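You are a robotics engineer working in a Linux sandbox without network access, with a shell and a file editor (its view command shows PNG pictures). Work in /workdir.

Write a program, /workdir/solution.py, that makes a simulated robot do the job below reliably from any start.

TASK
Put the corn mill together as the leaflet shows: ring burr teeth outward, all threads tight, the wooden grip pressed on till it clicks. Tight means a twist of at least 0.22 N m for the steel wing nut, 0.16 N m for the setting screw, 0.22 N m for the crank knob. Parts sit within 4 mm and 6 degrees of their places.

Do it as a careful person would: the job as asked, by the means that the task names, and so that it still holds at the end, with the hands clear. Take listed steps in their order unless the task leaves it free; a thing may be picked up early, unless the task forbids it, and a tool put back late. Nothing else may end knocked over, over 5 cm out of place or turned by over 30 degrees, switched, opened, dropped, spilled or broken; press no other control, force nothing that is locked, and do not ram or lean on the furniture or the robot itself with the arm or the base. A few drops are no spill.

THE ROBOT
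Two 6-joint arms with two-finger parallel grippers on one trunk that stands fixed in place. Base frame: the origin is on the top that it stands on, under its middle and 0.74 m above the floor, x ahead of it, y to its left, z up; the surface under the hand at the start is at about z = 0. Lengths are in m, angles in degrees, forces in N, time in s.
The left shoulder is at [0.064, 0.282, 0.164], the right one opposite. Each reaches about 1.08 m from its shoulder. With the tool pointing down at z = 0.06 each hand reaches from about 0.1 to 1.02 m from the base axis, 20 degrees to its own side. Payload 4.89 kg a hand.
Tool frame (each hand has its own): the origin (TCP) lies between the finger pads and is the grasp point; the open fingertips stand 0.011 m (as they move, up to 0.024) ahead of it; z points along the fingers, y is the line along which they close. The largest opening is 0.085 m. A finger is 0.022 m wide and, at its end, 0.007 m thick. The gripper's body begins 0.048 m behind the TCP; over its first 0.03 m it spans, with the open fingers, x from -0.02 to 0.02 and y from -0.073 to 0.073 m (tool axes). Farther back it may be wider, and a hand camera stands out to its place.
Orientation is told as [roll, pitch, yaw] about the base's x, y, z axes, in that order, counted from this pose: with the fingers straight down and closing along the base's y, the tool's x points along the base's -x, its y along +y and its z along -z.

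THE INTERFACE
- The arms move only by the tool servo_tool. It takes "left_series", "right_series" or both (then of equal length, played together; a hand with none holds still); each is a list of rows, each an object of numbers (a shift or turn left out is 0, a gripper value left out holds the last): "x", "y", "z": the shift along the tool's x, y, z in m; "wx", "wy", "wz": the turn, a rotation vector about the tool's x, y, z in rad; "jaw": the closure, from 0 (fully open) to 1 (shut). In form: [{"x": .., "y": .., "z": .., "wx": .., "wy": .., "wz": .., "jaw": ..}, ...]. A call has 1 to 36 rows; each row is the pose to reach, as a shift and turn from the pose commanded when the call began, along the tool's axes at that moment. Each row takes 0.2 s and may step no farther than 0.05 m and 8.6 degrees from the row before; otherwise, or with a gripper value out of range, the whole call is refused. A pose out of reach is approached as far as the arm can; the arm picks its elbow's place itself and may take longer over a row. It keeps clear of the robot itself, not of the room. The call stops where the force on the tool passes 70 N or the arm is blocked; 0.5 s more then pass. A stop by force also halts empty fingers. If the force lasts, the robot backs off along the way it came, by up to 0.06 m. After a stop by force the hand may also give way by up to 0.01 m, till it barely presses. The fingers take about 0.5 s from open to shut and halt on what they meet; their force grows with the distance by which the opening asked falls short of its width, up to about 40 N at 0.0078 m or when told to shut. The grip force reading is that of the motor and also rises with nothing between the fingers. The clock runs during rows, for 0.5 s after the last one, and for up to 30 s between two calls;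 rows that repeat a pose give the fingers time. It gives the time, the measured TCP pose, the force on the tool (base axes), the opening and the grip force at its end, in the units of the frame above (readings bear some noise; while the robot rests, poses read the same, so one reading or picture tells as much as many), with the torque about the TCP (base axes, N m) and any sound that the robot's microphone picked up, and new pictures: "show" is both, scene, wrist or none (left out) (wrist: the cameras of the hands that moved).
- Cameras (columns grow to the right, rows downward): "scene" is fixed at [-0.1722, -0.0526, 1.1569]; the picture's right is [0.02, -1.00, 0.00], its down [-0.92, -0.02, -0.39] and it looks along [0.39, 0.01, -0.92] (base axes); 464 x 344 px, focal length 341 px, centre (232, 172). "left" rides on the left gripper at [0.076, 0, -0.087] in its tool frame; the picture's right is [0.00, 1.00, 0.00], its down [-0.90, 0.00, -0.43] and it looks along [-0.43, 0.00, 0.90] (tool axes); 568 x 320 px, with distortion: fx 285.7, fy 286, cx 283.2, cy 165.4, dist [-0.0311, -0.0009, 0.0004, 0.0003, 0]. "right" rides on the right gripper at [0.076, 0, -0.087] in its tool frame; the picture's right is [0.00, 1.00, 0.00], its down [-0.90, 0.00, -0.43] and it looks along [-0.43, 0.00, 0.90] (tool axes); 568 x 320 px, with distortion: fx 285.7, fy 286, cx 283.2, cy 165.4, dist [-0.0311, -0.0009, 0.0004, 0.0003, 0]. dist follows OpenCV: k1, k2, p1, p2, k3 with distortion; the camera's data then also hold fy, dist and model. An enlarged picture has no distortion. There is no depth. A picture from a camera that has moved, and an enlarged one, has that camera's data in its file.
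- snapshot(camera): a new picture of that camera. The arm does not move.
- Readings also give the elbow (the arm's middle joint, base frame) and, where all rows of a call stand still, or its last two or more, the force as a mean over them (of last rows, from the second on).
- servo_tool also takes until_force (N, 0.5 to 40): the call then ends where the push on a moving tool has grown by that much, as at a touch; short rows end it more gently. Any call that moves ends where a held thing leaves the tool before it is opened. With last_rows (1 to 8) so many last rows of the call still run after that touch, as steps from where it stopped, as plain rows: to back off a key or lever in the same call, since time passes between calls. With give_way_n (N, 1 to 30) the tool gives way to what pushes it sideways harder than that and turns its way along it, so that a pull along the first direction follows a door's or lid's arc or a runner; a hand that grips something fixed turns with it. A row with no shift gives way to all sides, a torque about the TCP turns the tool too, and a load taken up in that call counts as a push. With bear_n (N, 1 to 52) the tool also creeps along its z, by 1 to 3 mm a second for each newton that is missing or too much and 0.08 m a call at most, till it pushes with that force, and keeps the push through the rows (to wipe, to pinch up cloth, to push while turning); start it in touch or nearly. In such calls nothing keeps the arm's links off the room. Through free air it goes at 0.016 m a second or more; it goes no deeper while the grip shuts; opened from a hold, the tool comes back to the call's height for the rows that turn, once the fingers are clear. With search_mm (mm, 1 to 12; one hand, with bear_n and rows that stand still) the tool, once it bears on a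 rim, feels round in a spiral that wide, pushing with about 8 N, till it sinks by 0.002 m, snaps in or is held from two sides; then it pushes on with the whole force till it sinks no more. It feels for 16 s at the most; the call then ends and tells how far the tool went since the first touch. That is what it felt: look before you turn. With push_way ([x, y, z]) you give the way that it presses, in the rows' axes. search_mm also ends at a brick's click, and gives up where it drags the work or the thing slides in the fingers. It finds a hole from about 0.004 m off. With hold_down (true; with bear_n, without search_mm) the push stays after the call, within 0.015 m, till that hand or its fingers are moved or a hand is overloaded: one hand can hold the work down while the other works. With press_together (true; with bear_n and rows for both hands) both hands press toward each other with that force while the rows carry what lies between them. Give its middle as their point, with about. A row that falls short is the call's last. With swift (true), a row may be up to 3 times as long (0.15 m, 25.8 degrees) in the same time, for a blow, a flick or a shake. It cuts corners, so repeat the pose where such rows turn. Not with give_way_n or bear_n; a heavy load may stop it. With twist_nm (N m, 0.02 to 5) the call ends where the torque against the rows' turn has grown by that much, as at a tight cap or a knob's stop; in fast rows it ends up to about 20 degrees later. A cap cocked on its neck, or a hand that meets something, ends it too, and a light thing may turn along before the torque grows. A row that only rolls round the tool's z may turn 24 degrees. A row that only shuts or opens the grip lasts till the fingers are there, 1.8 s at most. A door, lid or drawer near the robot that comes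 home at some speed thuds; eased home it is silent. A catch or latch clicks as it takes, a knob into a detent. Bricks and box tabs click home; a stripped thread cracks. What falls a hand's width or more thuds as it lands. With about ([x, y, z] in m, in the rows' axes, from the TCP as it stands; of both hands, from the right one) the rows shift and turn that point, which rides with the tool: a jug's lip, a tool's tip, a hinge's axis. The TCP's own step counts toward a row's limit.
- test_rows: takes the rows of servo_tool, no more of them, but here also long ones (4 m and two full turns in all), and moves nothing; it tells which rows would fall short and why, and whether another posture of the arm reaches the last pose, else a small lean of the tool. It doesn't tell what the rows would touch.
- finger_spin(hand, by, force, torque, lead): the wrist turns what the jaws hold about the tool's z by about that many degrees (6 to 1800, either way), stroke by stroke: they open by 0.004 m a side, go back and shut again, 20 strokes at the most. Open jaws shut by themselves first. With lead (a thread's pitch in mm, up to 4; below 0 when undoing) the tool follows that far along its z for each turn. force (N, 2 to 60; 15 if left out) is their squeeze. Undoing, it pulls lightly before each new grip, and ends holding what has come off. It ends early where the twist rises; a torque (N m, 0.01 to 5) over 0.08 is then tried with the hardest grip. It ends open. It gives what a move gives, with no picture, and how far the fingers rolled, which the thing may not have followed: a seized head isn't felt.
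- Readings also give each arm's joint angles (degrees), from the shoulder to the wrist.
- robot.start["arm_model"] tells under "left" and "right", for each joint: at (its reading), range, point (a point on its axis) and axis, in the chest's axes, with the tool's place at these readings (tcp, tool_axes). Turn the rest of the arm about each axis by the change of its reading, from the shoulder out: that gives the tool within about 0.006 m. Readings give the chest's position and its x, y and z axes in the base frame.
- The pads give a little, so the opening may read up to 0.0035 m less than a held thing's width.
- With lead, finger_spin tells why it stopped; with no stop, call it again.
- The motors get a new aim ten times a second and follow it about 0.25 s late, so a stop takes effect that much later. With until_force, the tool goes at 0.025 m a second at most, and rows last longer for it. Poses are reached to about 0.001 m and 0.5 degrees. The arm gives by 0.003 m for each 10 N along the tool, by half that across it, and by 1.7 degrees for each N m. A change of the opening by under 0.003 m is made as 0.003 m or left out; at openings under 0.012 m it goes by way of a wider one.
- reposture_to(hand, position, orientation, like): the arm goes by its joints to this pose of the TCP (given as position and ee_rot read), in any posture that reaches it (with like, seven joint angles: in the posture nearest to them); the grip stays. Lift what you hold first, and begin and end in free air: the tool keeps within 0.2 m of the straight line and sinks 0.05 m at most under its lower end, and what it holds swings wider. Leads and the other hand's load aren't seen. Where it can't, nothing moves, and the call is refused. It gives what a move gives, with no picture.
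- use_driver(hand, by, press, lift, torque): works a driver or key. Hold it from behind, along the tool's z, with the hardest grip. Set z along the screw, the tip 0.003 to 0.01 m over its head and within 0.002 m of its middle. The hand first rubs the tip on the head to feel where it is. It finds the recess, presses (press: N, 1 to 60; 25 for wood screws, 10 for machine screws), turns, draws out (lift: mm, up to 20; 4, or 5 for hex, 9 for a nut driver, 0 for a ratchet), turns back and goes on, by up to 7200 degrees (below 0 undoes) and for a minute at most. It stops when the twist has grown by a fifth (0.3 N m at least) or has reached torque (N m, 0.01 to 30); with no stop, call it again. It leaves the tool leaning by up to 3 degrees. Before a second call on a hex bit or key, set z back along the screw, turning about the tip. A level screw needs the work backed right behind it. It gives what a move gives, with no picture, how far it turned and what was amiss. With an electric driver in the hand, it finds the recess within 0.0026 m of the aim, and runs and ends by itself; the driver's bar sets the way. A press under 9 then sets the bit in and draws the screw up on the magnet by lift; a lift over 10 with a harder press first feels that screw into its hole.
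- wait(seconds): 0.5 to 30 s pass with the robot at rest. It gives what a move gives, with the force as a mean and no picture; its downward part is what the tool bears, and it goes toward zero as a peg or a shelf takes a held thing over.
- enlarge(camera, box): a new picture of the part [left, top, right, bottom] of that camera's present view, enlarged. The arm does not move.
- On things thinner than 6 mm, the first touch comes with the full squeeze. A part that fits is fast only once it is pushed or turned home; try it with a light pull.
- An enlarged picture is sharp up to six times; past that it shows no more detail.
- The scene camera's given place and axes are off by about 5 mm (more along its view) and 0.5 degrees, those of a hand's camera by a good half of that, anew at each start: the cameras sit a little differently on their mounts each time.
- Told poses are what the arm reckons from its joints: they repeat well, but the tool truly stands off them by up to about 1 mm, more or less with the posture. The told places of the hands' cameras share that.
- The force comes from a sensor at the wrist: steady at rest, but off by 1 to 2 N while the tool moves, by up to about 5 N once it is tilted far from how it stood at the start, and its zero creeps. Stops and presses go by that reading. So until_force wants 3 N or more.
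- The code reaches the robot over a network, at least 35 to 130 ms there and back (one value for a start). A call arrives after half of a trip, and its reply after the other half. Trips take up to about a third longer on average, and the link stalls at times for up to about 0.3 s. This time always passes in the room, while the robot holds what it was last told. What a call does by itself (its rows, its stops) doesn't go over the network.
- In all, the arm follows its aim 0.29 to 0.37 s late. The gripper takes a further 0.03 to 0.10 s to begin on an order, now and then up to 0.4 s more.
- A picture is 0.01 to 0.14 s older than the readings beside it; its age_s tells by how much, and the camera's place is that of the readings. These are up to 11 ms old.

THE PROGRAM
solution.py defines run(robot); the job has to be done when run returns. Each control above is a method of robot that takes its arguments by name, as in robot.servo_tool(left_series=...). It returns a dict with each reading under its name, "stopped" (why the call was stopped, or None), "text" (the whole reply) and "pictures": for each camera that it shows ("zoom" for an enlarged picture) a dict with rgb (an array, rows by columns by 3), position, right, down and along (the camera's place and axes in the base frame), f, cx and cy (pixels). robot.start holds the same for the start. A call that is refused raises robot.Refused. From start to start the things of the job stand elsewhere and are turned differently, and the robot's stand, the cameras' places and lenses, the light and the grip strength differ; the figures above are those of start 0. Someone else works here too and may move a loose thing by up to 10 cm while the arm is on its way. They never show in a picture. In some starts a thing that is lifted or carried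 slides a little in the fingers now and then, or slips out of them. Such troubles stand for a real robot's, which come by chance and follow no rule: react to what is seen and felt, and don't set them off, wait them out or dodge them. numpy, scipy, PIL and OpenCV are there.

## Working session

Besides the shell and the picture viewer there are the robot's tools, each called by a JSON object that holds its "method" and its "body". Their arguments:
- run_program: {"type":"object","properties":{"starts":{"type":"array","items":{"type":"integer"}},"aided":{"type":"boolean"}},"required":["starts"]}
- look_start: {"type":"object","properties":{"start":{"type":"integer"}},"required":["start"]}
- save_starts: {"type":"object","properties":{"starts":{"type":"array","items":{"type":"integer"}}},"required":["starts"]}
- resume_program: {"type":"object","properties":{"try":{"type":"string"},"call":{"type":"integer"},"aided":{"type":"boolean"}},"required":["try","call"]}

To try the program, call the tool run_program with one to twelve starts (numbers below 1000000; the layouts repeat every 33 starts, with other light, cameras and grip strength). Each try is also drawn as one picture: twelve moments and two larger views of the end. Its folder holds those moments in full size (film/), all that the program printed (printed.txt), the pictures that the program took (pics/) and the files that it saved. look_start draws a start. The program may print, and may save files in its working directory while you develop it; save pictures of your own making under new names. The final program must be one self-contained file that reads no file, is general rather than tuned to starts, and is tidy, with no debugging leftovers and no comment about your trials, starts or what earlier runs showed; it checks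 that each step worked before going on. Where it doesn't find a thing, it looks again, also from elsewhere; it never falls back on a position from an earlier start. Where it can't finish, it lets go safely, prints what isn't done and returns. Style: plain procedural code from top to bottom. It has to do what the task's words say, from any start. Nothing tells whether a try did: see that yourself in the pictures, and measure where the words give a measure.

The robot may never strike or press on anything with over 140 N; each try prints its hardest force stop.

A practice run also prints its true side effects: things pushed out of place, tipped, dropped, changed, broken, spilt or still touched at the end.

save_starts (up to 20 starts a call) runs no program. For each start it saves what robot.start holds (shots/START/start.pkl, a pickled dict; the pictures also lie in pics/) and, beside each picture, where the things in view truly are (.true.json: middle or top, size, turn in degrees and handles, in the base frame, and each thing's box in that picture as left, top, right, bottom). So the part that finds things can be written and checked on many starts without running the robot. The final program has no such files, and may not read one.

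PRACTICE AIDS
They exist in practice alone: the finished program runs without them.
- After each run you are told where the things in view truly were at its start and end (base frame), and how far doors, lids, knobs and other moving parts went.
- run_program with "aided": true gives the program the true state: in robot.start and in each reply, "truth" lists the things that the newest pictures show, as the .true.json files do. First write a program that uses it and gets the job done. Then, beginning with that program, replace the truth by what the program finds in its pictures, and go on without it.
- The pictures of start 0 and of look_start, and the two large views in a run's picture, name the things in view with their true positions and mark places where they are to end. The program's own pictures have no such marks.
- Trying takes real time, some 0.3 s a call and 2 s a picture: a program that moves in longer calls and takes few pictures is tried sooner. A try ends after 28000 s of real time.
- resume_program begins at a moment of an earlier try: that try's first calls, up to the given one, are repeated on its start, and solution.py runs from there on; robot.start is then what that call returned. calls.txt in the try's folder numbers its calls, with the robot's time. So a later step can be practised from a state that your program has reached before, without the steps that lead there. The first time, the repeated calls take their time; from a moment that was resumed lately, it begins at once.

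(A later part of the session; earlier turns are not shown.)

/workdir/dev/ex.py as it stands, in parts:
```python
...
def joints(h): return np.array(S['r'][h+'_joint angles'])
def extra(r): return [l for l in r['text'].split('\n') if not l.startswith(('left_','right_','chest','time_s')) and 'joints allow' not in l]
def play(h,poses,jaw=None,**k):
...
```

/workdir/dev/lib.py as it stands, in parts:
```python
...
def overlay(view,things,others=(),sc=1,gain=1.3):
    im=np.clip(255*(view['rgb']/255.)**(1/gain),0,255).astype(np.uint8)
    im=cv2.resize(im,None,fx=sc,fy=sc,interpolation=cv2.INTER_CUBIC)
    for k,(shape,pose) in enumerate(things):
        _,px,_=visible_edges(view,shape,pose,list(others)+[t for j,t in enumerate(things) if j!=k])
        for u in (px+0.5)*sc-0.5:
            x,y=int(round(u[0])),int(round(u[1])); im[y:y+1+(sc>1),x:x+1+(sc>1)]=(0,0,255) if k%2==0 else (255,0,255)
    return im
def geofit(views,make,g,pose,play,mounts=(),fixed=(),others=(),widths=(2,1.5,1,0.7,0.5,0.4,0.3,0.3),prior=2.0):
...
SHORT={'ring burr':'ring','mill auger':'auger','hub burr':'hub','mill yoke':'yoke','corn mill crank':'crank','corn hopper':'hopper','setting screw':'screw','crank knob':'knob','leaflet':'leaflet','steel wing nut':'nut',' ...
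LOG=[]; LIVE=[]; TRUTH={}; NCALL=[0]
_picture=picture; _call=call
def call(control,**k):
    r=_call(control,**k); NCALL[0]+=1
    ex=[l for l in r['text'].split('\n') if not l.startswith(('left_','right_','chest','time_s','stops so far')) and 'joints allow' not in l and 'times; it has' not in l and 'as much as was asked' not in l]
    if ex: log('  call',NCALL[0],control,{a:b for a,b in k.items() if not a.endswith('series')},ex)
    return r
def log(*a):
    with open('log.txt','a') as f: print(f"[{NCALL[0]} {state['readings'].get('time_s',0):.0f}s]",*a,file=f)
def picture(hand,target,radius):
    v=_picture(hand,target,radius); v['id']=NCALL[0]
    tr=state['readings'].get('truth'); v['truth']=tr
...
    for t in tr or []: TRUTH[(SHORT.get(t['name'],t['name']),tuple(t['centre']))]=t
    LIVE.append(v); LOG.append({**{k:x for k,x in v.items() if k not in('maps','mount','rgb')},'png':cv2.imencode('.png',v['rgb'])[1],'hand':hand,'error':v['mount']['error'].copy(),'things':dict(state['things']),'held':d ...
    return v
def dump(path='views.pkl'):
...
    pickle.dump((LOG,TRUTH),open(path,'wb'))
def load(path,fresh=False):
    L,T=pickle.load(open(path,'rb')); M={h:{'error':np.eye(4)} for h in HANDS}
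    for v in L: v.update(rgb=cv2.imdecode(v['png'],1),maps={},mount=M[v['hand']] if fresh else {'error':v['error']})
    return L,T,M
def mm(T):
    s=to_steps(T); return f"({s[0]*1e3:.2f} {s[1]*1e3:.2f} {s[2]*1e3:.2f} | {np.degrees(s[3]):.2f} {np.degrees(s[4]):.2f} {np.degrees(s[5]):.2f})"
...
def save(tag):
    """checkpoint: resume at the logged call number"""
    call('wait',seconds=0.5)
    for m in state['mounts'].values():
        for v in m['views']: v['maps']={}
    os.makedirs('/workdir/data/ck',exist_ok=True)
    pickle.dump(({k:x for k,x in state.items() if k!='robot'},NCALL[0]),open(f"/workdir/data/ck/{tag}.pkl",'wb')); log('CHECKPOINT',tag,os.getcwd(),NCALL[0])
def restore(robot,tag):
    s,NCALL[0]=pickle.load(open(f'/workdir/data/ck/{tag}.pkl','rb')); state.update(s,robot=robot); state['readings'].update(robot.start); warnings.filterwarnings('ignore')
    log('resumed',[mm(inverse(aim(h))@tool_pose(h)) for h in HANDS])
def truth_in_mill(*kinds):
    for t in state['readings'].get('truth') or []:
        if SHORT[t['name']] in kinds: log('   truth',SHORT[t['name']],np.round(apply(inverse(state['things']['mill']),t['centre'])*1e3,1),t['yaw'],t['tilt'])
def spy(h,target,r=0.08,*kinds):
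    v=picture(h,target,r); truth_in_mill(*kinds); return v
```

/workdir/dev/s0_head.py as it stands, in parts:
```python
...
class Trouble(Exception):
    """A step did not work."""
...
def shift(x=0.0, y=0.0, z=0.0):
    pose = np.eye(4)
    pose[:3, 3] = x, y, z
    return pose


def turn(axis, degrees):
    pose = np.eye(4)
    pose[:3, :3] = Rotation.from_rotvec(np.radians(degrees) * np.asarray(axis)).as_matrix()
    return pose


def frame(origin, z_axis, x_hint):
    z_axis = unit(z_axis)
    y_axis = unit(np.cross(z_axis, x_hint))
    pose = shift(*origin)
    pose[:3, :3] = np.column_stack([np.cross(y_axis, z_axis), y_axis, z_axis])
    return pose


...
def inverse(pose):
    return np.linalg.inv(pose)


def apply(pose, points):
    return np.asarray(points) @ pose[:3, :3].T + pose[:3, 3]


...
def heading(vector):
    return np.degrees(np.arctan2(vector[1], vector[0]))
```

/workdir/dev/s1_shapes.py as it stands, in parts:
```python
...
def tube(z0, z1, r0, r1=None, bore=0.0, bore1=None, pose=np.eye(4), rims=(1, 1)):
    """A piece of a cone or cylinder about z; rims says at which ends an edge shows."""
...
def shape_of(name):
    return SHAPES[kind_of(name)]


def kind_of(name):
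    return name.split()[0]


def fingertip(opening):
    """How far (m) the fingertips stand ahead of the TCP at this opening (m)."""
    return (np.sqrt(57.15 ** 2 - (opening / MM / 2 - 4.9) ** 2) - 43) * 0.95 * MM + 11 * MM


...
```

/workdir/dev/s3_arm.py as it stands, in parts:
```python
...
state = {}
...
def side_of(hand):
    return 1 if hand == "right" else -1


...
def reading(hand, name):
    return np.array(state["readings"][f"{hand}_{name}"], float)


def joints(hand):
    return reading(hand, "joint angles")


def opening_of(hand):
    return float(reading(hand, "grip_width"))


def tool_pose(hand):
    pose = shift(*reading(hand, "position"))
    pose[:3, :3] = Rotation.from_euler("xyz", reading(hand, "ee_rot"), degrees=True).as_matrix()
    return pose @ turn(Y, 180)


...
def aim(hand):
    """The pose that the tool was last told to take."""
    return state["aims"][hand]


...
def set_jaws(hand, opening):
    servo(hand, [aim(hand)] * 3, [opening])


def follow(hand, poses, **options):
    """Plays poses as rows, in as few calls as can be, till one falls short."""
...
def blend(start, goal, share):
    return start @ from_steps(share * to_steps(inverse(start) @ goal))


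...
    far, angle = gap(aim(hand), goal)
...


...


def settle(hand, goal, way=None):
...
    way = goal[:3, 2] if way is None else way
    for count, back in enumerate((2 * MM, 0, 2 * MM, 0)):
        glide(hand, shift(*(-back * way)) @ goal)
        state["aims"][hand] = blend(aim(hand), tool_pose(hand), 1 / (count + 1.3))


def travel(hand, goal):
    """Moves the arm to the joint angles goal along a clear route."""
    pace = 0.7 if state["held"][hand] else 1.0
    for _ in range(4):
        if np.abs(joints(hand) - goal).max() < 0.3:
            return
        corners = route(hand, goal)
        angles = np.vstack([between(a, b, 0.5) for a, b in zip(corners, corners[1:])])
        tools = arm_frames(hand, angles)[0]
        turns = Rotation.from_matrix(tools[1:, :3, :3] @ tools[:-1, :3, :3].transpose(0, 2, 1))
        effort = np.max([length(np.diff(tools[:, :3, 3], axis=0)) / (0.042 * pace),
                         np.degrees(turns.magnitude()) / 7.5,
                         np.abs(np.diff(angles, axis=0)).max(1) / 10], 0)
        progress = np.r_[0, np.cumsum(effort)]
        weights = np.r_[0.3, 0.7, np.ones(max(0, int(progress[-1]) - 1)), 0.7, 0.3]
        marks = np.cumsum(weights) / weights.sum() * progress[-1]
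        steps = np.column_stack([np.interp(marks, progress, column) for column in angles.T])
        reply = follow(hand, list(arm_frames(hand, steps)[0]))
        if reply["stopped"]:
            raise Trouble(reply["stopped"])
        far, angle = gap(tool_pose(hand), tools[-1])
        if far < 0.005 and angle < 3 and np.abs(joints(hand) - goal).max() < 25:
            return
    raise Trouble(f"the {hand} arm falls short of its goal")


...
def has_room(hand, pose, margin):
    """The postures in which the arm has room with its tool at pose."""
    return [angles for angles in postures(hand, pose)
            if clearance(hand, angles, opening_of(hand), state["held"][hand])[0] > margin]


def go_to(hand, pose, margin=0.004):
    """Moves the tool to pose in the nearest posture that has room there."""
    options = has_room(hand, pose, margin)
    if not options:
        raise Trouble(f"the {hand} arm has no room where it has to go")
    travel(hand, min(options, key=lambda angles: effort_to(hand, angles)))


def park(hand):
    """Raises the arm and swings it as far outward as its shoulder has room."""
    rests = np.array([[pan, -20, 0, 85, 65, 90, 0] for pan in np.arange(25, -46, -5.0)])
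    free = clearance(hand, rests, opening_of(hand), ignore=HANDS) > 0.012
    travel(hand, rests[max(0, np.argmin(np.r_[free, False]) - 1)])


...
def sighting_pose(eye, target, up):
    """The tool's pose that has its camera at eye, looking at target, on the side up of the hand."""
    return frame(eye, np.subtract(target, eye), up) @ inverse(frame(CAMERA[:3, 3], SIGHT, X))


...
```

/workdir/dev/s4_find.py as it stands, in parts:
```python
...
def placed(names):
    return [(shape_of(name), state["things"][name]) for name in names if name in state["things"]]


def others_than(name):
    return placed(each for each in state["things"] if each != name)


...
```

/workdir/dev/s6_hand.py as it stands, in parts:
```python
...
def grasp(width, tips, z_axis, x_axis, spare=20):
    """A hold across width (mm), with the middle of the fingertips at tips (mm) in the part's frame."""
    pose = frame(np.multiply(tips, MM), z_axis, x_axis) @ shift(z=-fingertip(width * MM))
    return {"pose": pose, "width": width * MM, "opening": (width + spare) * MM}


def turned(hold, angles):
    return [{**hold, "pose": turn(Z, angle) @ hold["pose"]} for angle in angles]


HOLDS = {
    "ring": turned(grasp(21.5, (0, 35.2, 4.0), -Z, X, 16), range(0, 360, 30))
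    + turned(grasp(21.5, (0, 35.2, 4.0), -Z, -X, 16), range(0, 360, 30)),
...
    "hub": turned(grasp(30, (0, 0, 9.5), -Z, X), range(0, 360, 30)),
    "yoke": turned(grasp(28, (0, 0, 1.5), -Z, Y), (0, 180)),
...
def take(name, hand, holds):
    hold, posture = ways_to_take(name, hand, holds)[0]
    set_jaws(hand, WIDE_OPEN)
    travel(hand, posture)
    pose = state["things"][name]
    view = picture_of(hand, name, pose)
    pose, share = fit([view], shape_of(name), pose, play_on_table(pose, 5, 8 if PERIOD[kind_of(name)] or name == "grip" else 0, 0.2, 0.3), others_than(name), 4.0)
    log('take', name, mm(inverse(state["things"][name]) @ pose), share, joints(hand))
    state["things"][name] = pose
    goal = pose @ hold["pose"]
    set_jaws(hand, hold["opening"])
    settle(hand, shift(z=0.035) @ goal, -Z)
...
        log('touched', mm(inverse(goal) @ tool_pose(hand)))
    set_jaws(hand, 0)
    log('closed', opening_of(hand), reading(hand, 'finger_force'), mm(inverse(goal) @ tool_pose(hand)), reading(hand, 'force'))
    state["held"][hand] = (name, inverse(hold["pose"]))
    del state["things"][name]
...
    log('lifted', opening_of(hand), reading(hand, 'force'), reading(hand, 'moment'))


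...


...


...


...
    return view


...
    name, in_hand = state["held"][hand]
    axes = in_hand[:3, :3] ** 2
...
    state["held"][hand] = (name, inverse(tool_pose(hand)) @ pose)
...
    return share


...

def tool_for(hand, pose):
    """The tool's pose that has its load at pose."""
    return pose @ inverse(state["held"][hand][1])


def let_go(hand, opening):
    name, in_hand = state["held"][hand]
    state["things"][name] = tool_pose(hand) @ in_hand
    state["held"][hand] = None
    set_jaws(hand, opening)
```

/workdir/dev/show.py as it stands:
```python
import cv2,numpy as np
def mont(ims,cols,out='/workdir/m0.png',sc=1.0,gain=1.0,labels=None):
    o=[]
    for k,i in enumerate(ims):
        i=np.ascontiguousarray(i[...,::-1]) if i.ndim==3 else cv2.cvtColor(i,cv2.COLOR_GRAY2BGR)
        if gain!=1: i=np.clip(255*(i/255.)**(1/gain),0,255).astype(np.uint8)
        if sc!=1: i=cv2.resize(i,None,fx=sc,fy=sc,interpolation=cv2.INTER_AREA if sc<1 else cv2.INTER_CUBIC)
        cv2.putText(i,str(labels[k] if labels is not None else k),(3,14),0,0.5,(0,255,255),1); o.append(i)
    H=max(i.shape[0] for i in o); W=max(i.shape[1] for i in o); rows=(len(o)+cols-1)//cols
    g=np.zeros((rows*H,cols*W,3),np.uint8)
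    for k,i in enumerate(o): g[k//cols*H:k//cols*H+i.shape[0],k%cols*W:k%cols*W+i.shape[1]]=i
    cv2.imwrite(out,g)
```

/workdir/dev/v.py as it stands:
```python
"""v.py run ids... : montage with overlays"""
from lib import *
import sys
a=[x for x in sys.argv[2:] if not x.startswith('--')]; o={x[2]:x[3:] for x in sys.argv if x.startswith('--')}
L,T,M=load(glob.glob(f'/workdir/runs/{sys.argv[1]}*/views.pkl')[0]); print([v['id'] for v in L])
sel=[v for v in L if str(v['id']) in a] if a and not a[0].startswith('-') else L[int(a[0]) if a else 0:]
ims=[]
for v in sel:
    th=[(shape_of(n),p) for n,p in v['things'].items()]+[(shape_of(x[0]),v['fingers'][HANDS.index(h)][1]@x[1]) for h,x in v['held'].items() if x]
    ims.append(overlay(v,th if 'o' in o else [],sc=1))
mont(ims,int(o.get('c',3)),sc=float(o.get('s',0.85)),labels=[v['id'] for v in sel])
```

```bash
cd /workdir/dev
python - <<'E'
s=open('s3_arm.py').read()
a=s.index('def glide('); b=s.index('def travel(')
s=s[:a]+'''def probe(hand, goal, force, speed=0.024):
    """Moves the tool along a straight line till it meets force (N); tells how far from goal it ends."""
    far, angle = gap(aim(hand), goal)
    shares = np.linspace(0, 1, int(max(far / (0.2 * speed), angle / 4)) + 2)[1:]
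    follow(hand, [blend(aim(hand), goal, share) for share in shares], until_force=force)
    return gap(aim(hand), goal)[0]


def glide(hand, goal, force=10):
    """Moves the tool along a straight line that is meant to be free."""
    if probe(hand, goal, force) > 2 * MM:
        raise Trouble(f"the {hand} hand has met something")


def settle(hand, goal, way=None):
    """Moves the tool to goal, and to and fro there to average out the arm's error."""
    way = goal[:3, 2] if way is None else way
    for count, back in enumerate((2 * MM, 0, 2 * MM, 0)):
        glide(hand, shift(*(-back * way)) @ goal)
        state["aims"][hand] = blend(aim(hand), tool_pose(hand), 1 / (count + 1.3))


'''+s[b:]
open('s3_arm.py','w').write(s)
s=open('s6_hand.py').read()
s=s.replace('''    if not glide(hand, goal, 0.02, until_force=6):
''','''    if probe(hand, goal, 6, 0.02) > 0:
''').replace("glide(hand, shift(z=0.06) @ goal, 0.05)","glide(hand, shift(z=0.06) @ goal, 20)")
s=s.replace('''"auger": [grasp(40, (-14, 0, 66), -X, Z), grasp(40, (-14, 0, 66), -X, -Z)],''','''"auger": turned(grasp(40, (-14, 0, 52), -X, Z), [-8.8]),''')
a=s.index('def see_load('); b=s.index('def tool_for(')
s=s[:a]+'''def load_pose(hand):
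    return tool_pose(hand) @ state["held"][hand][1]


def loads():
    return [(shape_of(state["held"][hand][0]), load_pose(hand)) for hand in HANDS if state["held"][hand]]


def on_mill(pose):
    return state["things"]["mill"] @ pose


def mill_view(hand, target, radius):
    """A picture whose camera's place is set right by the mill that it shows."""
    view, mill = picture(hand, target, radius), state["things"]["mill"]
    seen, share = fit([view], SHAPES["mill"], mill, [1, 1, 1, 0.1, 0.1, 0.1], placed(state["fitted"]) + loads(), 2.5)
    log('  anchor', hand, mm(inverse(mill) @ seen), round(share, 2))
    if share > 0.4:
        view["told"] = mill @ inverse(seen) @ view["told"]
    return view


def see_load(hand, views):
    """Fits the pose of what the hand holds to new pictures."""
    name, in_hand = state["held"][hand]
    axes = in_hand[:3, :3] ** 2
    play = np.r_[[3, 1.5, 3] @ axes, [4, 8, 3] @ axes]
    pose, share = fit(views, shape_of(name), load_pose(hand), play, others_than(name), 4.0)
    state["held"][hand] = (name, inverse(tool_pose(hand)) @ pose)
    log('load', name, mm(inverse(in_hand) @ state["held"][hand][1]), round(share, 2), 'at', mm(inverse(on_mill(np.eye(4))) @ pose))
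    truth_in_mill(kind_of(name))
    return share


def watch_from(hand, target, offsets):
    """Puts the hand's camera at the first of these offsets from target (mill's frame) that has room."""
    mill = state["things"]["mill"]
    for offset in offsets:
        poses = [sighting_pose(apply(mill, np.add(target, offset)), apply(mill, target), up)
                 for up in (side_of(hand) * Y + Z, side_of(hand) * Y, Z)]
        for pose in poses:
            if has_room(hand, pose, 0.02):
                return go_to(hand, pose, 0.02)
    raise Trouble(f"the {hand} hand has no room to watch from")


def both_views(target, radius):
    return [mill_view(hand, apply(state["things"]["mill"], target), radius) for hand in HANDS]


'''+s[b:]
open('s6_hand.py','w').write(s)
s=open('lib.py').read()
s=s.replace("('left_','right_','chest','time_s')","('left_','right_','chest','time_s','stops so far')").replace("and 'times; it has' not in l]","and 'times; it has' not in l and 'as much as was asked' not in l]")
s=s.replace("LOG.append({**{k:x for k,x in v.items() if k not in('maps','mount','rgb')},","LIVE.append(v); LOG.append({**{k:x for k,x in v.items() if k not in('maps','mount','rgb')},")
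s=s.replace("LOG=[];","LOG=[]; LIVE=[];").replace("def dump(path='views.pkl'): pickle.dump((LOG,TRUTH),open(path,'wb'))","""def dump(path='views.pkl'):
    for a,b in zip(LOG,LIVE): a['told']=b['told']
    pickle.dump((LOG,TRUTH),open(path,'wb'))""")
s=s.replace("    tr=state['readings'].get('truth'); v['truth']=tr\n","    tr=state['readings'].get('truth'); v['truth']=tr\n    for old in LIVE[:-20]: old['maps']={}\n")
open('lib.py','w').write(s)
E
cd ..; cat > solution.py <<'E'
import sys; sys.path.insert(0,'/workdir/dev')
from lib import *
def run(robot):
    restore(robot,'a0'); h='right'; M=state['things']['mill']; A=M@shift(z=0.16)@turn(X,180)
    state['things']['leaflet']=shift(0.689,-0.144)@turn(Z,4)
    try:
        take('ring',h,HOLDS['ring'])
        G=inverse(state['held'][h][1])
        seat=M@turn(Z,-heading(G[:3,3]))
        go_to(h,tool_for(h,seat@shift(z=0.10))); watch_from('left',(0,0,0.03),[(0.25,0,-0.06)])
        settle(h,tool_for(h,seat@shift(z=0.025))); see_load(h,both_views((0,0,0.02),0.07))
        glide(h,tool_for(h,seat@shift(z=0.014)))
        probe(h,tool_for(h,seat@shift(x=-0.5*MM,z=0.002)),4,0.005); log('ring at',mm(inverse(M)@load_pose(h)),reading(h,'force'))
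        spy('left',M[:3,3],0.07,'ring')
        let_go(h,0.034); glide(h,aim(h)@shift(z=-0.015)); spy('left',M[:3,3],0.07,'ring')
        P=frame(M[:3,3],-M[:3,2],aim(h)[:3,0])@shift(z=-fingertip(0.065))
        glide(h,P@shift(z=-0.035)); set_jaws(h,0.065); glide(h,P@shift(z=-0.021)); probe(h,P@shift(z=-0.005),6,0.006); log('pushed',mm(inverse(P)@tool_pose(h)),reading(h,'force'))
        glide(h,P@shift(z=-0.10)); spy('left',M[:3,3],0.07,'ring')
        state['things']['ring']=M@shift(x=-1.5*MM); state['fitted'].append('ring'); park('left')
        save('a1')
        take('auger',h,HOLDS['auger'])
        seat=M@turn(Z,8.8)
        go_to(h,tool_for(h,seat@shift(z=0.095)))
        watch_from('left',(0,0,0.06),[(0.12,0.2,-0.08),(0.12,-0.2,-0.08)]); log(joints('left'))
        see_load(h,both_views((0,0,0.09),0.08))
        glide(h,tool_for(h,seat@shift(z=0.02))); see_load(h,both_views((0,0,0.06),0.08))
        if probe(h,tool_for(h,seat@shift(z=-0.028)),6,0.015)>0.003: log('stuck'); return
        log('auger at',mm(inverse(M)@load_pose(h)),reading(h,'force'))
        probe(h,shift(z=-0.003)@aim(h),4); let_go(h,0.055); spy('left',apply(M,(0,0,0.04)),0.08,'auger'); glide(h,shift(z=0.09)@aim(h)); spy('left',apply(M,(0,0,0.04)),0.08,'auger')
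        go_to(h,A); spy(h,apply(M,(0,0,0.06)),0.06,'auger')
        save('a2')
    finally: dump()
E
```

```text
(no output)
```

{"method": "resume_program", "body": {"try": "013_start0", "call": 42, "aided": true}}

```text
start 0: the program ran to its end; ended at 226 s after 63 calls; force stops 0; side effects: none; picture: runs/014_start0/film.png
truly, at the start (base frame, m): ring burr middle [0.256, -0.049, 0.005], turned 62.0 degrees; mill auger middle [0.503, -0.059, 0.02], turned -3.0 degrees; hub burr middle [0.09, -0.17, 0.015], turned 20.0 degrees; mill yoke middle [0.395, -0.14, 0.01], turned 33.0 degrees; corn mill crank middle [0.211, 0.255, 0.03], turned 57.0 degrees; corn hopper middle [0.529, 0.355, 0.045], turned 99.0 degrees; setting screw middle [0.376, -0.384, 0.009], turned -38.0 degrees; crank knob middle [0.445, 0.133, 0.01], turned -18.0 degrees; leaflet middle [0.689, -0.144, 0.133], turned -86.0 degrees
truly, at the end (base frame, m): ring burr middle [0.348, 0.079, 0.134], turned -179.0 degrees; mill auger middle [0.347, 0.084, 0.135], turned -154.0 degrees; hub burr middle [0.09, -0.17, 0.015], turned 20.0 degrees; mill yoke middle [0.395, -0.14, 0.01], turned 33.0 degrees; corn mill crank middle [0.211, 0.255, 0.03], turned 57.0 degrees; corn hopper middle [0.529, 0.355, 0.045], turned 99.0 degrees; steel wing nut middle [0.232, 0.05, 0.009], turned 72.0 degrees; steel wing nut middle [0.178, 0.132, 0.009], turned 166.0 degrees; crank knob middle [0.445, 0.133, 0.01], turned -18.0 degrees; screw block middle [0.373, -0.296, 0.018], turned -89.0 degrees; leaflet middle [0.689, -0.144, 0.133], turned -86.0 degrees
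```

```bash
cd /workdir; ls runs | tail -2; cat runs/014*/log.txt; cd dev; python v.py 014 -15 --o --s0.7
```

```text
013_start0
014_start0
[42 97s] resumed ['(-0.06 0.36 0.42 | -0.00 -0.10 -0.00)', '(-0.32 0.17 0.30 | -0.08 0.12 0.19)']
[45 104s] take ring (-0.12 0.46 -0.11 | 0.19 -0.16 0.00) 0.9361564871341899 [ 38.6  -2.    0.  132.9 130.5  90.2   8.5]
[51 114s] touched (-0.36 -0.04 0.38 | -0.28 0.06 -0.10)
[52 115s] closed 0.0209 39.7 (-0.41 0.05 0.28 | 0.12 0.26 -0.20) [0.3 0.  0.8]
[53 119s] lifted 0.0209 [ 0.1 -0.4 -3. ] [-0.02 -0.03  0.  ]
[61 138s]   anchor left (1.16 0.37 0.08 | -0.03 -0.19 0.07) 0.85
[62 138s]   anchor right (-0.30 0.35 -0.34 | -0.08 -0.16 0.10) 0.66
[62 138s] load ring (-0.43 -0.38 0.60 | 0.44 0.13 0.00) 0.85 at (0.47 -0.44 26.41 | 0.34 0.57 59.70)
[62 138s]    truth ring [-0.   0.1 30.4] -179.0 90
[64 143s] ring at (-0.53 -0.51 5.72 | 0.01 -0.21 60.20) [-0.6 -3.  -2.3]
[65 143s]    truth ring [-1.  -0.2 10.4] -179.0 90
[68 146s]    truth ring [-1.  -0.2  8.4] 179.0 94
[72 155s] pushed (-0.29 -0.56 -9.75 | 0.11 -0.00 0.00) [-0.7 -4.2  0.4]
[74 159s]    truth ring [-1.  -0.2  5.4] -179.0 90
[76 164s] CHECKPOINT a1 /workdir/runs/014_start0 76
[80 176s] take auger (-0.10 0.39 0.51 | 0.12 -0.21 -0.06) 0.5910502009493636 [ 23.7  17.6   0.  109.4 126.7  90.6 -63.4]
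[86 185s] touched (-0.11 -0.15 0.19 | 0.15 0.10 0.32)
[87 187s] closed 0.04 39.7 (0.01 0.14 -0.01 | -0.05 0.10 0.32) [ 0.  -1.1  1.5]
[88 190s] lifted 0.04 [ 0.3 -0.2 -5.5] [0.01 0.05 0.  ]
[90 200s] [  53.9  -21.4    0.   146.3   17.7 -110.3  -31.1]
[91 200s]   anchor left (0.67 0.61 -0.06 | 0.09 0.01 -0.07) 0.75
[92 200s]   anchor right (0.83 1.24 -0.30 | 0.00 -0.01 -0.03) 0.7
[92 200s] load auger (-6.71 0.12 0.38 | 0.24 1.23 -11.19) 0.63 at (-6.42 -1.33 94.37 | 0.15 1.33 -2.60)
[92 200s]    truth auger [ -5.1  -0.4 121.5] 10.0 92
[94 205s]   anchor left (0.59 0.51 -0.16 | 0.13 0.00 -0.06) 0.76
[95 205s]   anchor right (-0.33 0.61 0.17 | 0.01 0.07 -0.01) 0.7
[95 205s] load auger (0.28 0.69 -0.55 | -0.02 0.26 -4.26) 0.6 at (1.01 0.85 18.67 | -0.11 0.10 4.45)
[95 205s]    truth auger [ 1.   1.4 46.4] -178.0 90
[96 209s] auger at (1.06 -0.16 -28.40 | -0.05 -0.22 8.65) [-0.4 -1.  -8.8]
[99 212s]    truth auger [-0.   0.7  0.4] -154.0 87
[101 217s]    truth auger [-0.   0.7  0.4] -154.0 87
[104 225s]    truth auger [-0.   0.7  0.4] -154.0 87
[105 226s] CHECKPOINT a2 /workdir/runs/014_start0 105
[45, 61, 62, 65, 68, 74, 80, 91, 92, 94, 95, 99, 101, 104]
```

View /workdir/m0.png

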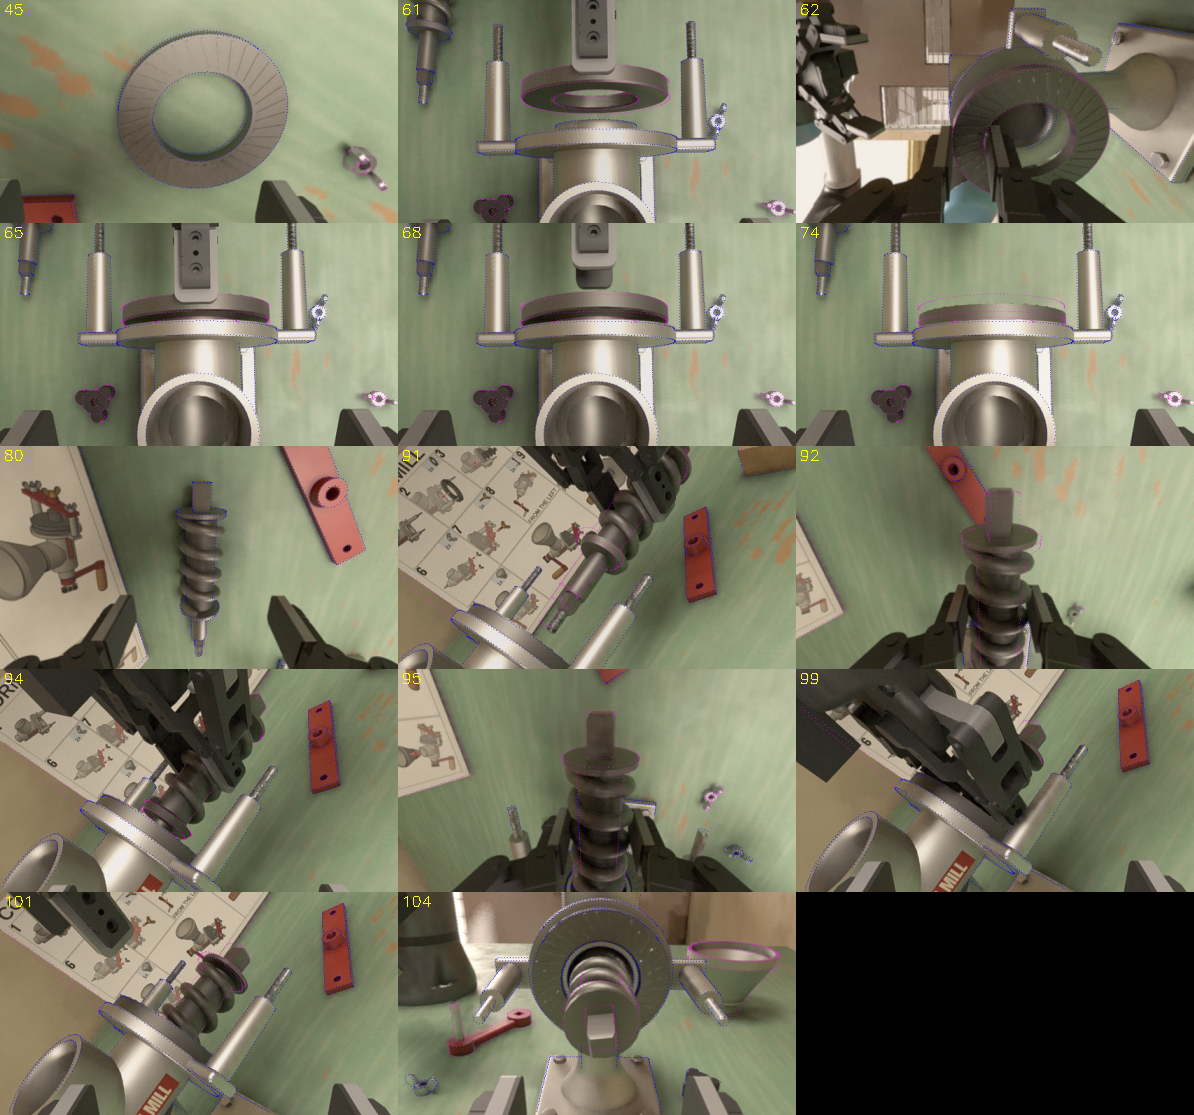

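```bash
cd /workdir; sed -i 's/if probe(hand, goal, 6, 0.02) > 0:/if probe(hand, goal, 6, 0.02) > 1e-4:/' dev/s6_hand.py; cat > solution.py <<'E'
import sys; sys.path.insert(0,'/workdir/dev')
from lib import *
def run(robot):
    restore(robot,'a2'); h='right'; M=state['things']['mill']; A=M@shift(z=0.16)@turn(X,180); T=state['things']
    try:
        V=both_views((0,0,0.06),0.07)
        T['auger'],sh=fit(V,SHAPES['auger'],T['auger'],[3,2,3,3,5,15],others_than('auger'),5.0); log('auger',mm(inverse(M)@T['auger']),sh); truth_in_mill('auger')
        g=grasp(13.6,(0,0,102),-Z,X,18); G=T['auger']@g['pose']; G=frame(apply(T['auger'],(0,0,0.102)),-M[:3,2],G[:3,0])@shift(z=-fingertip(0.0136))
        set_jaws(h,g['opening']); glide(h,G@shift(z=-0.026)); probe(h,G,4,0.012); set_jaws(h,0); log(opening_of(h),reading(h,'force'),reading(h,'moment'))
        state['held'][h]=('auger',inverse(g['pose'])); z=(inverse(M)@T.pop('auger'))[2,3]
        glide(h,tool_for(h,M@shift(z=z)),15); log(reading(h,'force'),reading(h,'moment'))
        probe(h,tool_for(h,M@shift(z=-0.105)),10,0.012); log('auger at',mm(inverse(M)@load_pose(h)),reading(h,'force'),reading(h,'moment'))
        spy('left',M[:3,3],0.06,'auger'); let_go(h,0.03); glide(h,aim(h)@shift(z=-0.08)); state['fitted'].append('auger')
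        watch_from('left',(0,0,-0.13),[(0.2,0,-0.08)]); spy('left',apply(M,(0,0,-0.13)),0.04,'auger')
        watch_from('left',(0,0,0.06),[(0.2,0,-0.12)]); set_jaws(h,0.085)
        V=both_views((0,0,0.02),0.06)
        T['auger'],sh=fit(V,SHAPES['auger'],T['auger'],[1,1,2,1,1,10],others_than('auger'),3.0); log('auger',mm(inverse(M)@T['auger']),sh); truth_in_mill('auger','ring')
        park('left'); save('a3')
        take('hub',h,HOLDS['hub']); G=inverse(state['held'][h][1]); seat=M@turn(Z,-heading(G[:3,0]))
        go_to(h,tool_for(h,seat@shift(z=0.11))); watch_from('left',(0,0,0.06),[(0.2,0,-0.12)])
        see_load(h,both_views((0,0,0.09),0.07)); spy('left',apply(M,(0,0,0.11)),0.03)
        save('a4')
    finally: dump()
E
```

```text
(no output)
```

{"method": "resume_program", "body": {"try": "014_start0", "call": 105, "aided": true}}

```text
start 0: the program ran to its end; ended at 304 s after 37 calls; force stops 0; side effects: corn burr is still touched; picture: runs/015_start0/film.png
truly, at the start (base frame, m): ring burr middle [0.256, -0.049, 0.005], turned 62.0 degrees; mill auger middle [0.503, -0.059, 0.02], turned -3.0 degrees; hub burr middle [0.09, -0.17, 0.015], turned 20.0 degrees; mill yoke middle [0.395, -0.14, 0.01], turned 33.0 degrees; corn mill crank middle [0.211, 0.255, 0.03], turned 57.0 degrees; corn hopper middle [0.529, 0.355, 0.045], turned 99.0 degrees; setting screw middle [0.376, -0.384, 0.009], turned -38.0 degrees; crank knob middle [0.445, 0.133, 0.01], turned -18.0 degrees; leaflet middle [0.689, -0.144, 0.133], turned -86.0 degrees
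truly, at the end (base frame, m): ring burr middle [0.348, 0.079, 0.134], turned -179.0 degrees; mill auger middle [0.332, -0.011, 0.02], turned 168.0 degrees; hub burr middle [0.35, -0.039, 0.136], turned 1.0 degrees; mill yoke middle [0.4, -0.151, 0.01], turned 35.0 degrees; corn mill crank middle [0.211, 0.255, 0.03], turned 57.0 degrees; corn hopper middle [0.529, 0.355, 0.045], turned 99.0 degrees; steel wing nut middle [0.232, 0.05, 0.009], turned 72.0 degrees; steel wing nut middle [0.178, 0.132, 0.009], turned 166.0 degrees; crank grip middle [0.305, 0.485, 0.015], turned 172.0 degrees; screw block middle [0.373, -0.296, 0.018], turned -89.0 degrees; leaflet middle [0.689, -0.144, 0.133], turned -86.0 degrees
```

```bash
cd /workdir; tail -2 runs/014*/calls.txt; cat runs/015*/log.txt; cd dev; python v.py 015 -15 --o --s0.7
```

```text
104 225.0 s enlarge
105 226.1 s wait
[105 223s] resumed ['(0.03 -0.29 -0.58 | -0.37 -0.01 0.04)', '(-1.08 -0.47 -37.56 | 0.10 -0.28 3.09)']
[106 223s]   anchor left (0.57 0.60 -0.21 | 0.11 0.01 -0.07) 0.77
[107 223s]   anchor right (-0.34 0.21 -0.00 | 0.01 -0.14 -0.05) 0.8
[107 223s] auger (2.32 -0.09 -23.93 | -1.09 -0.89 -11.00) 0.23169228686223486
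[107 223s]    truth auger [-115.    17.6   95.2] 168.0 90
[111 234s] 0.0 [-0.4 -3.4  0.1] [ 0.01 -0.04  0.04]
[112 235s] [-0.9 -2.7  0.4] [-0.01 -0.02 -0.02]
[113 243s] auger at (0.02 -0.79 -104.86 | 0.00 0.06 -0.02) [-0.9 -3.6  0.3] [ 0.   -0.03 -0.03]
[114 243s]    truth auger [-115.    17.6   95.2] 168.0 90
[118 254s]    truth auger [-115.    17.6   95.2] 168.0 90
[121 259s]   anchor left (0.97 0.09 -0.17 | -0.00 -0.20 -0.04) 0.82
[122 259s]   anchor right (-0.26 0.15 -0.31 | 0.02 -0.16 0.04) 0.8
[122 259s] auger (-0.61 -1.03 -103.56 | 0.43 -1.23 -5.45) 0.37738980360844854
[122 259s]    truth ring [-1.  -0.2  5.4] -179.0 90
[122 259s]    truth auger [-115.    17.6   95.2] 168.0 90
[124 264s] CHECKPOINT a3 /workdir/runs/015_start0 124
[127 270s] take hub (0.19 0.06 -0.09 | 0.04 0.01 -0.00) 0.9599295895898668 [ 51.4   2.    0.  128.3 -49.5 -90.3  -8.5]
[134 281s] closed 0.0299 39.4 (0.12 0.05 0.30 | -0.01 0.22 -0.30) [-0.3  1.3  1.5]
[135 285s] lifted 0.0299 [ 0.4  0.4 -4.7] [-0.06  0.06  0.01]
[139 302s]   anchor left (0.82 0.40 0.31 | 0.01 -0.08 -0.02) 0.95
[140 302s]   anchor right (-0.31 0.08 0.35 | -0.01 -0.09 -0.01) 0.8
[140 302s] load hub (0.62 -0.25 -0.23 | -0.24 0.31 0.00) 0.88 at (1.22 -0.62 108.64 | 0.13 0.31 -59.83)
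[140 302s]    truth hub [  0.9  -0.4 123.5] 1.0 90
[142 304s] CHECKPOINT a4 /workdir/runs/015_start0 142
[106, 107, 114, 118, 121, 122, 127, 139, 140, 141]
```

View /workdir/m0.png

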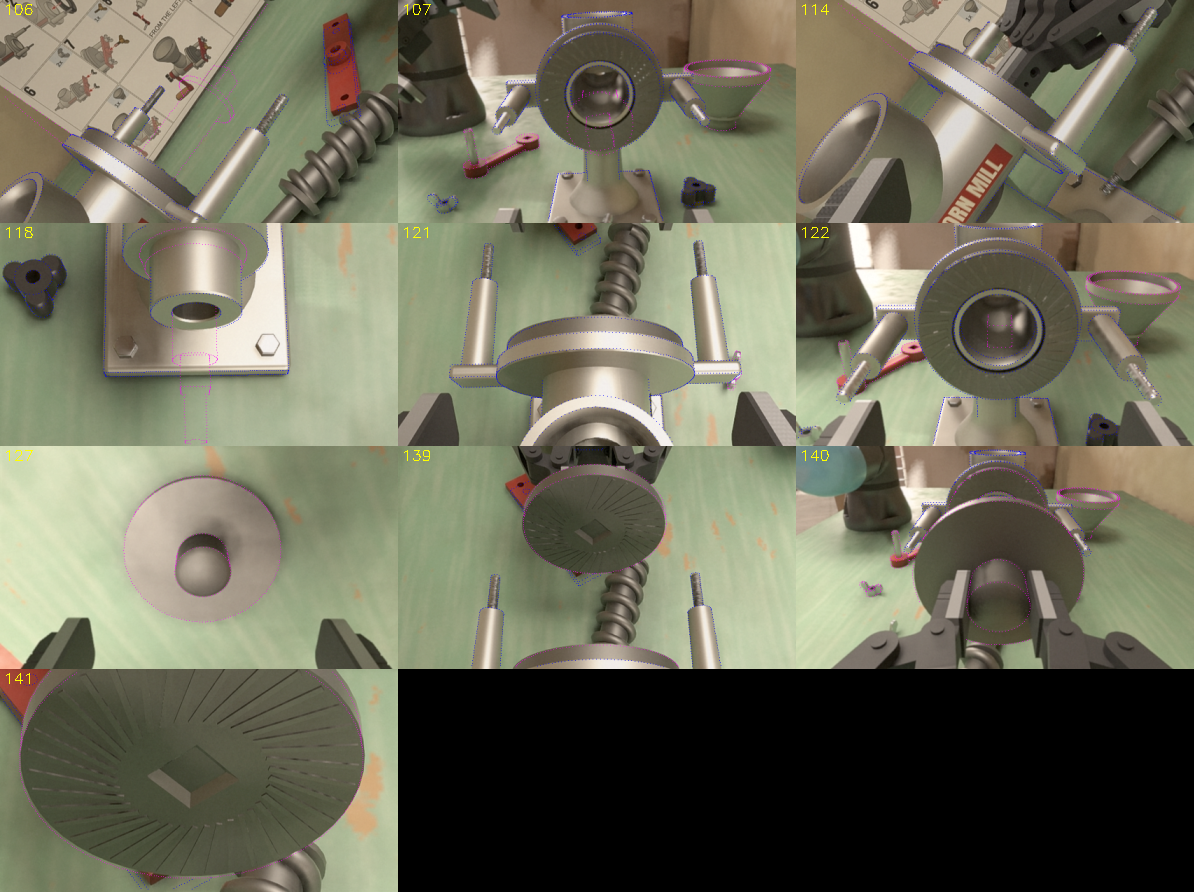

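```bash
cd /workdir/dev; cat > t.py <<'E'
from lib import *
L,T,M=load('/workdir/runs/015_start0/views.pkl')
V=[v for v in L if v['id'] in(139,141)]; v=V[-1]; P=v['fingers'][1][1]@v['held']['right'][1]
for s in (7,7.5,8,8.5,9):
    R=[(fit([v],[box(-s,s,-s,s,0,0,hollow=True)],P@turn(Z,a),[.5,.5,.1,0,0,10],reach=1.5),a) for a in range(0,90,10)]
    (Q,sh),a=max(R,key=lambda r:r[0][1]); print(s,sh,mm(inverse(P)@Q),[round(r[0][1],2) for r in R])
g,Q=geofit([v],lambda s:[box(-s,s,-s,s,0,0,hollow=True),tube(0,7.2,45.9)],dict(s=7.5),Q,[1,1,1,1,1,5])
mont([overlay(v,[([box(-g['s'],g['s'],-g['s'],g['s'],0,0,hollow=True)],Q)],sc=3,gain=2)[280:640,560:1100]],1)
E
python t.py
```

```text
7 0.48984041056931965 (-0.87 -1.34 -0.08 | 0.00 -0.00 19.59) [0.14, 0.14, 0.49, 0.17, 0.16, 0.06, 0.06, 0.07, 0.12]
7.5 0.5023225368612841 (-0.62 -0.77 -0.05 | 0.00 -0.00 19.71) [0.19, 0.5, 0.5, 0.21, 0.13, 0.14, 0.06, 0.08, 0.14]
8 0.4898642438394908 (-0.38 -0.21 -0.02 | 0.00 -0.00 19.78) [0.29, 0.49, 0.49, 0.49, 0.31, 0.2, 0.06, 0.09, 0.24]
8.5 0.7008369409950088 (-0.09 0.53 0.00 | 0.00 -0.00 109.38) [0.7, 0.7, 0.7, 0.7, 0.7, 0.7, 0.08, 0.1, 0.7]
9 0.8566929795395897 (0.15 0.96 0.05 | -0.00 0.00 19.55) [0.85, 0.86, 0.86, 0.86, 0.86, 0.86, 0.08, 0.15, 0.85]
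{'s': 8.98}
found [0.95] at [ 0.3496 -0.0245  0.1369] x [0.6439 0.0161 0.765 ] z [ 0.0191 -0.9998  0.0049]
```

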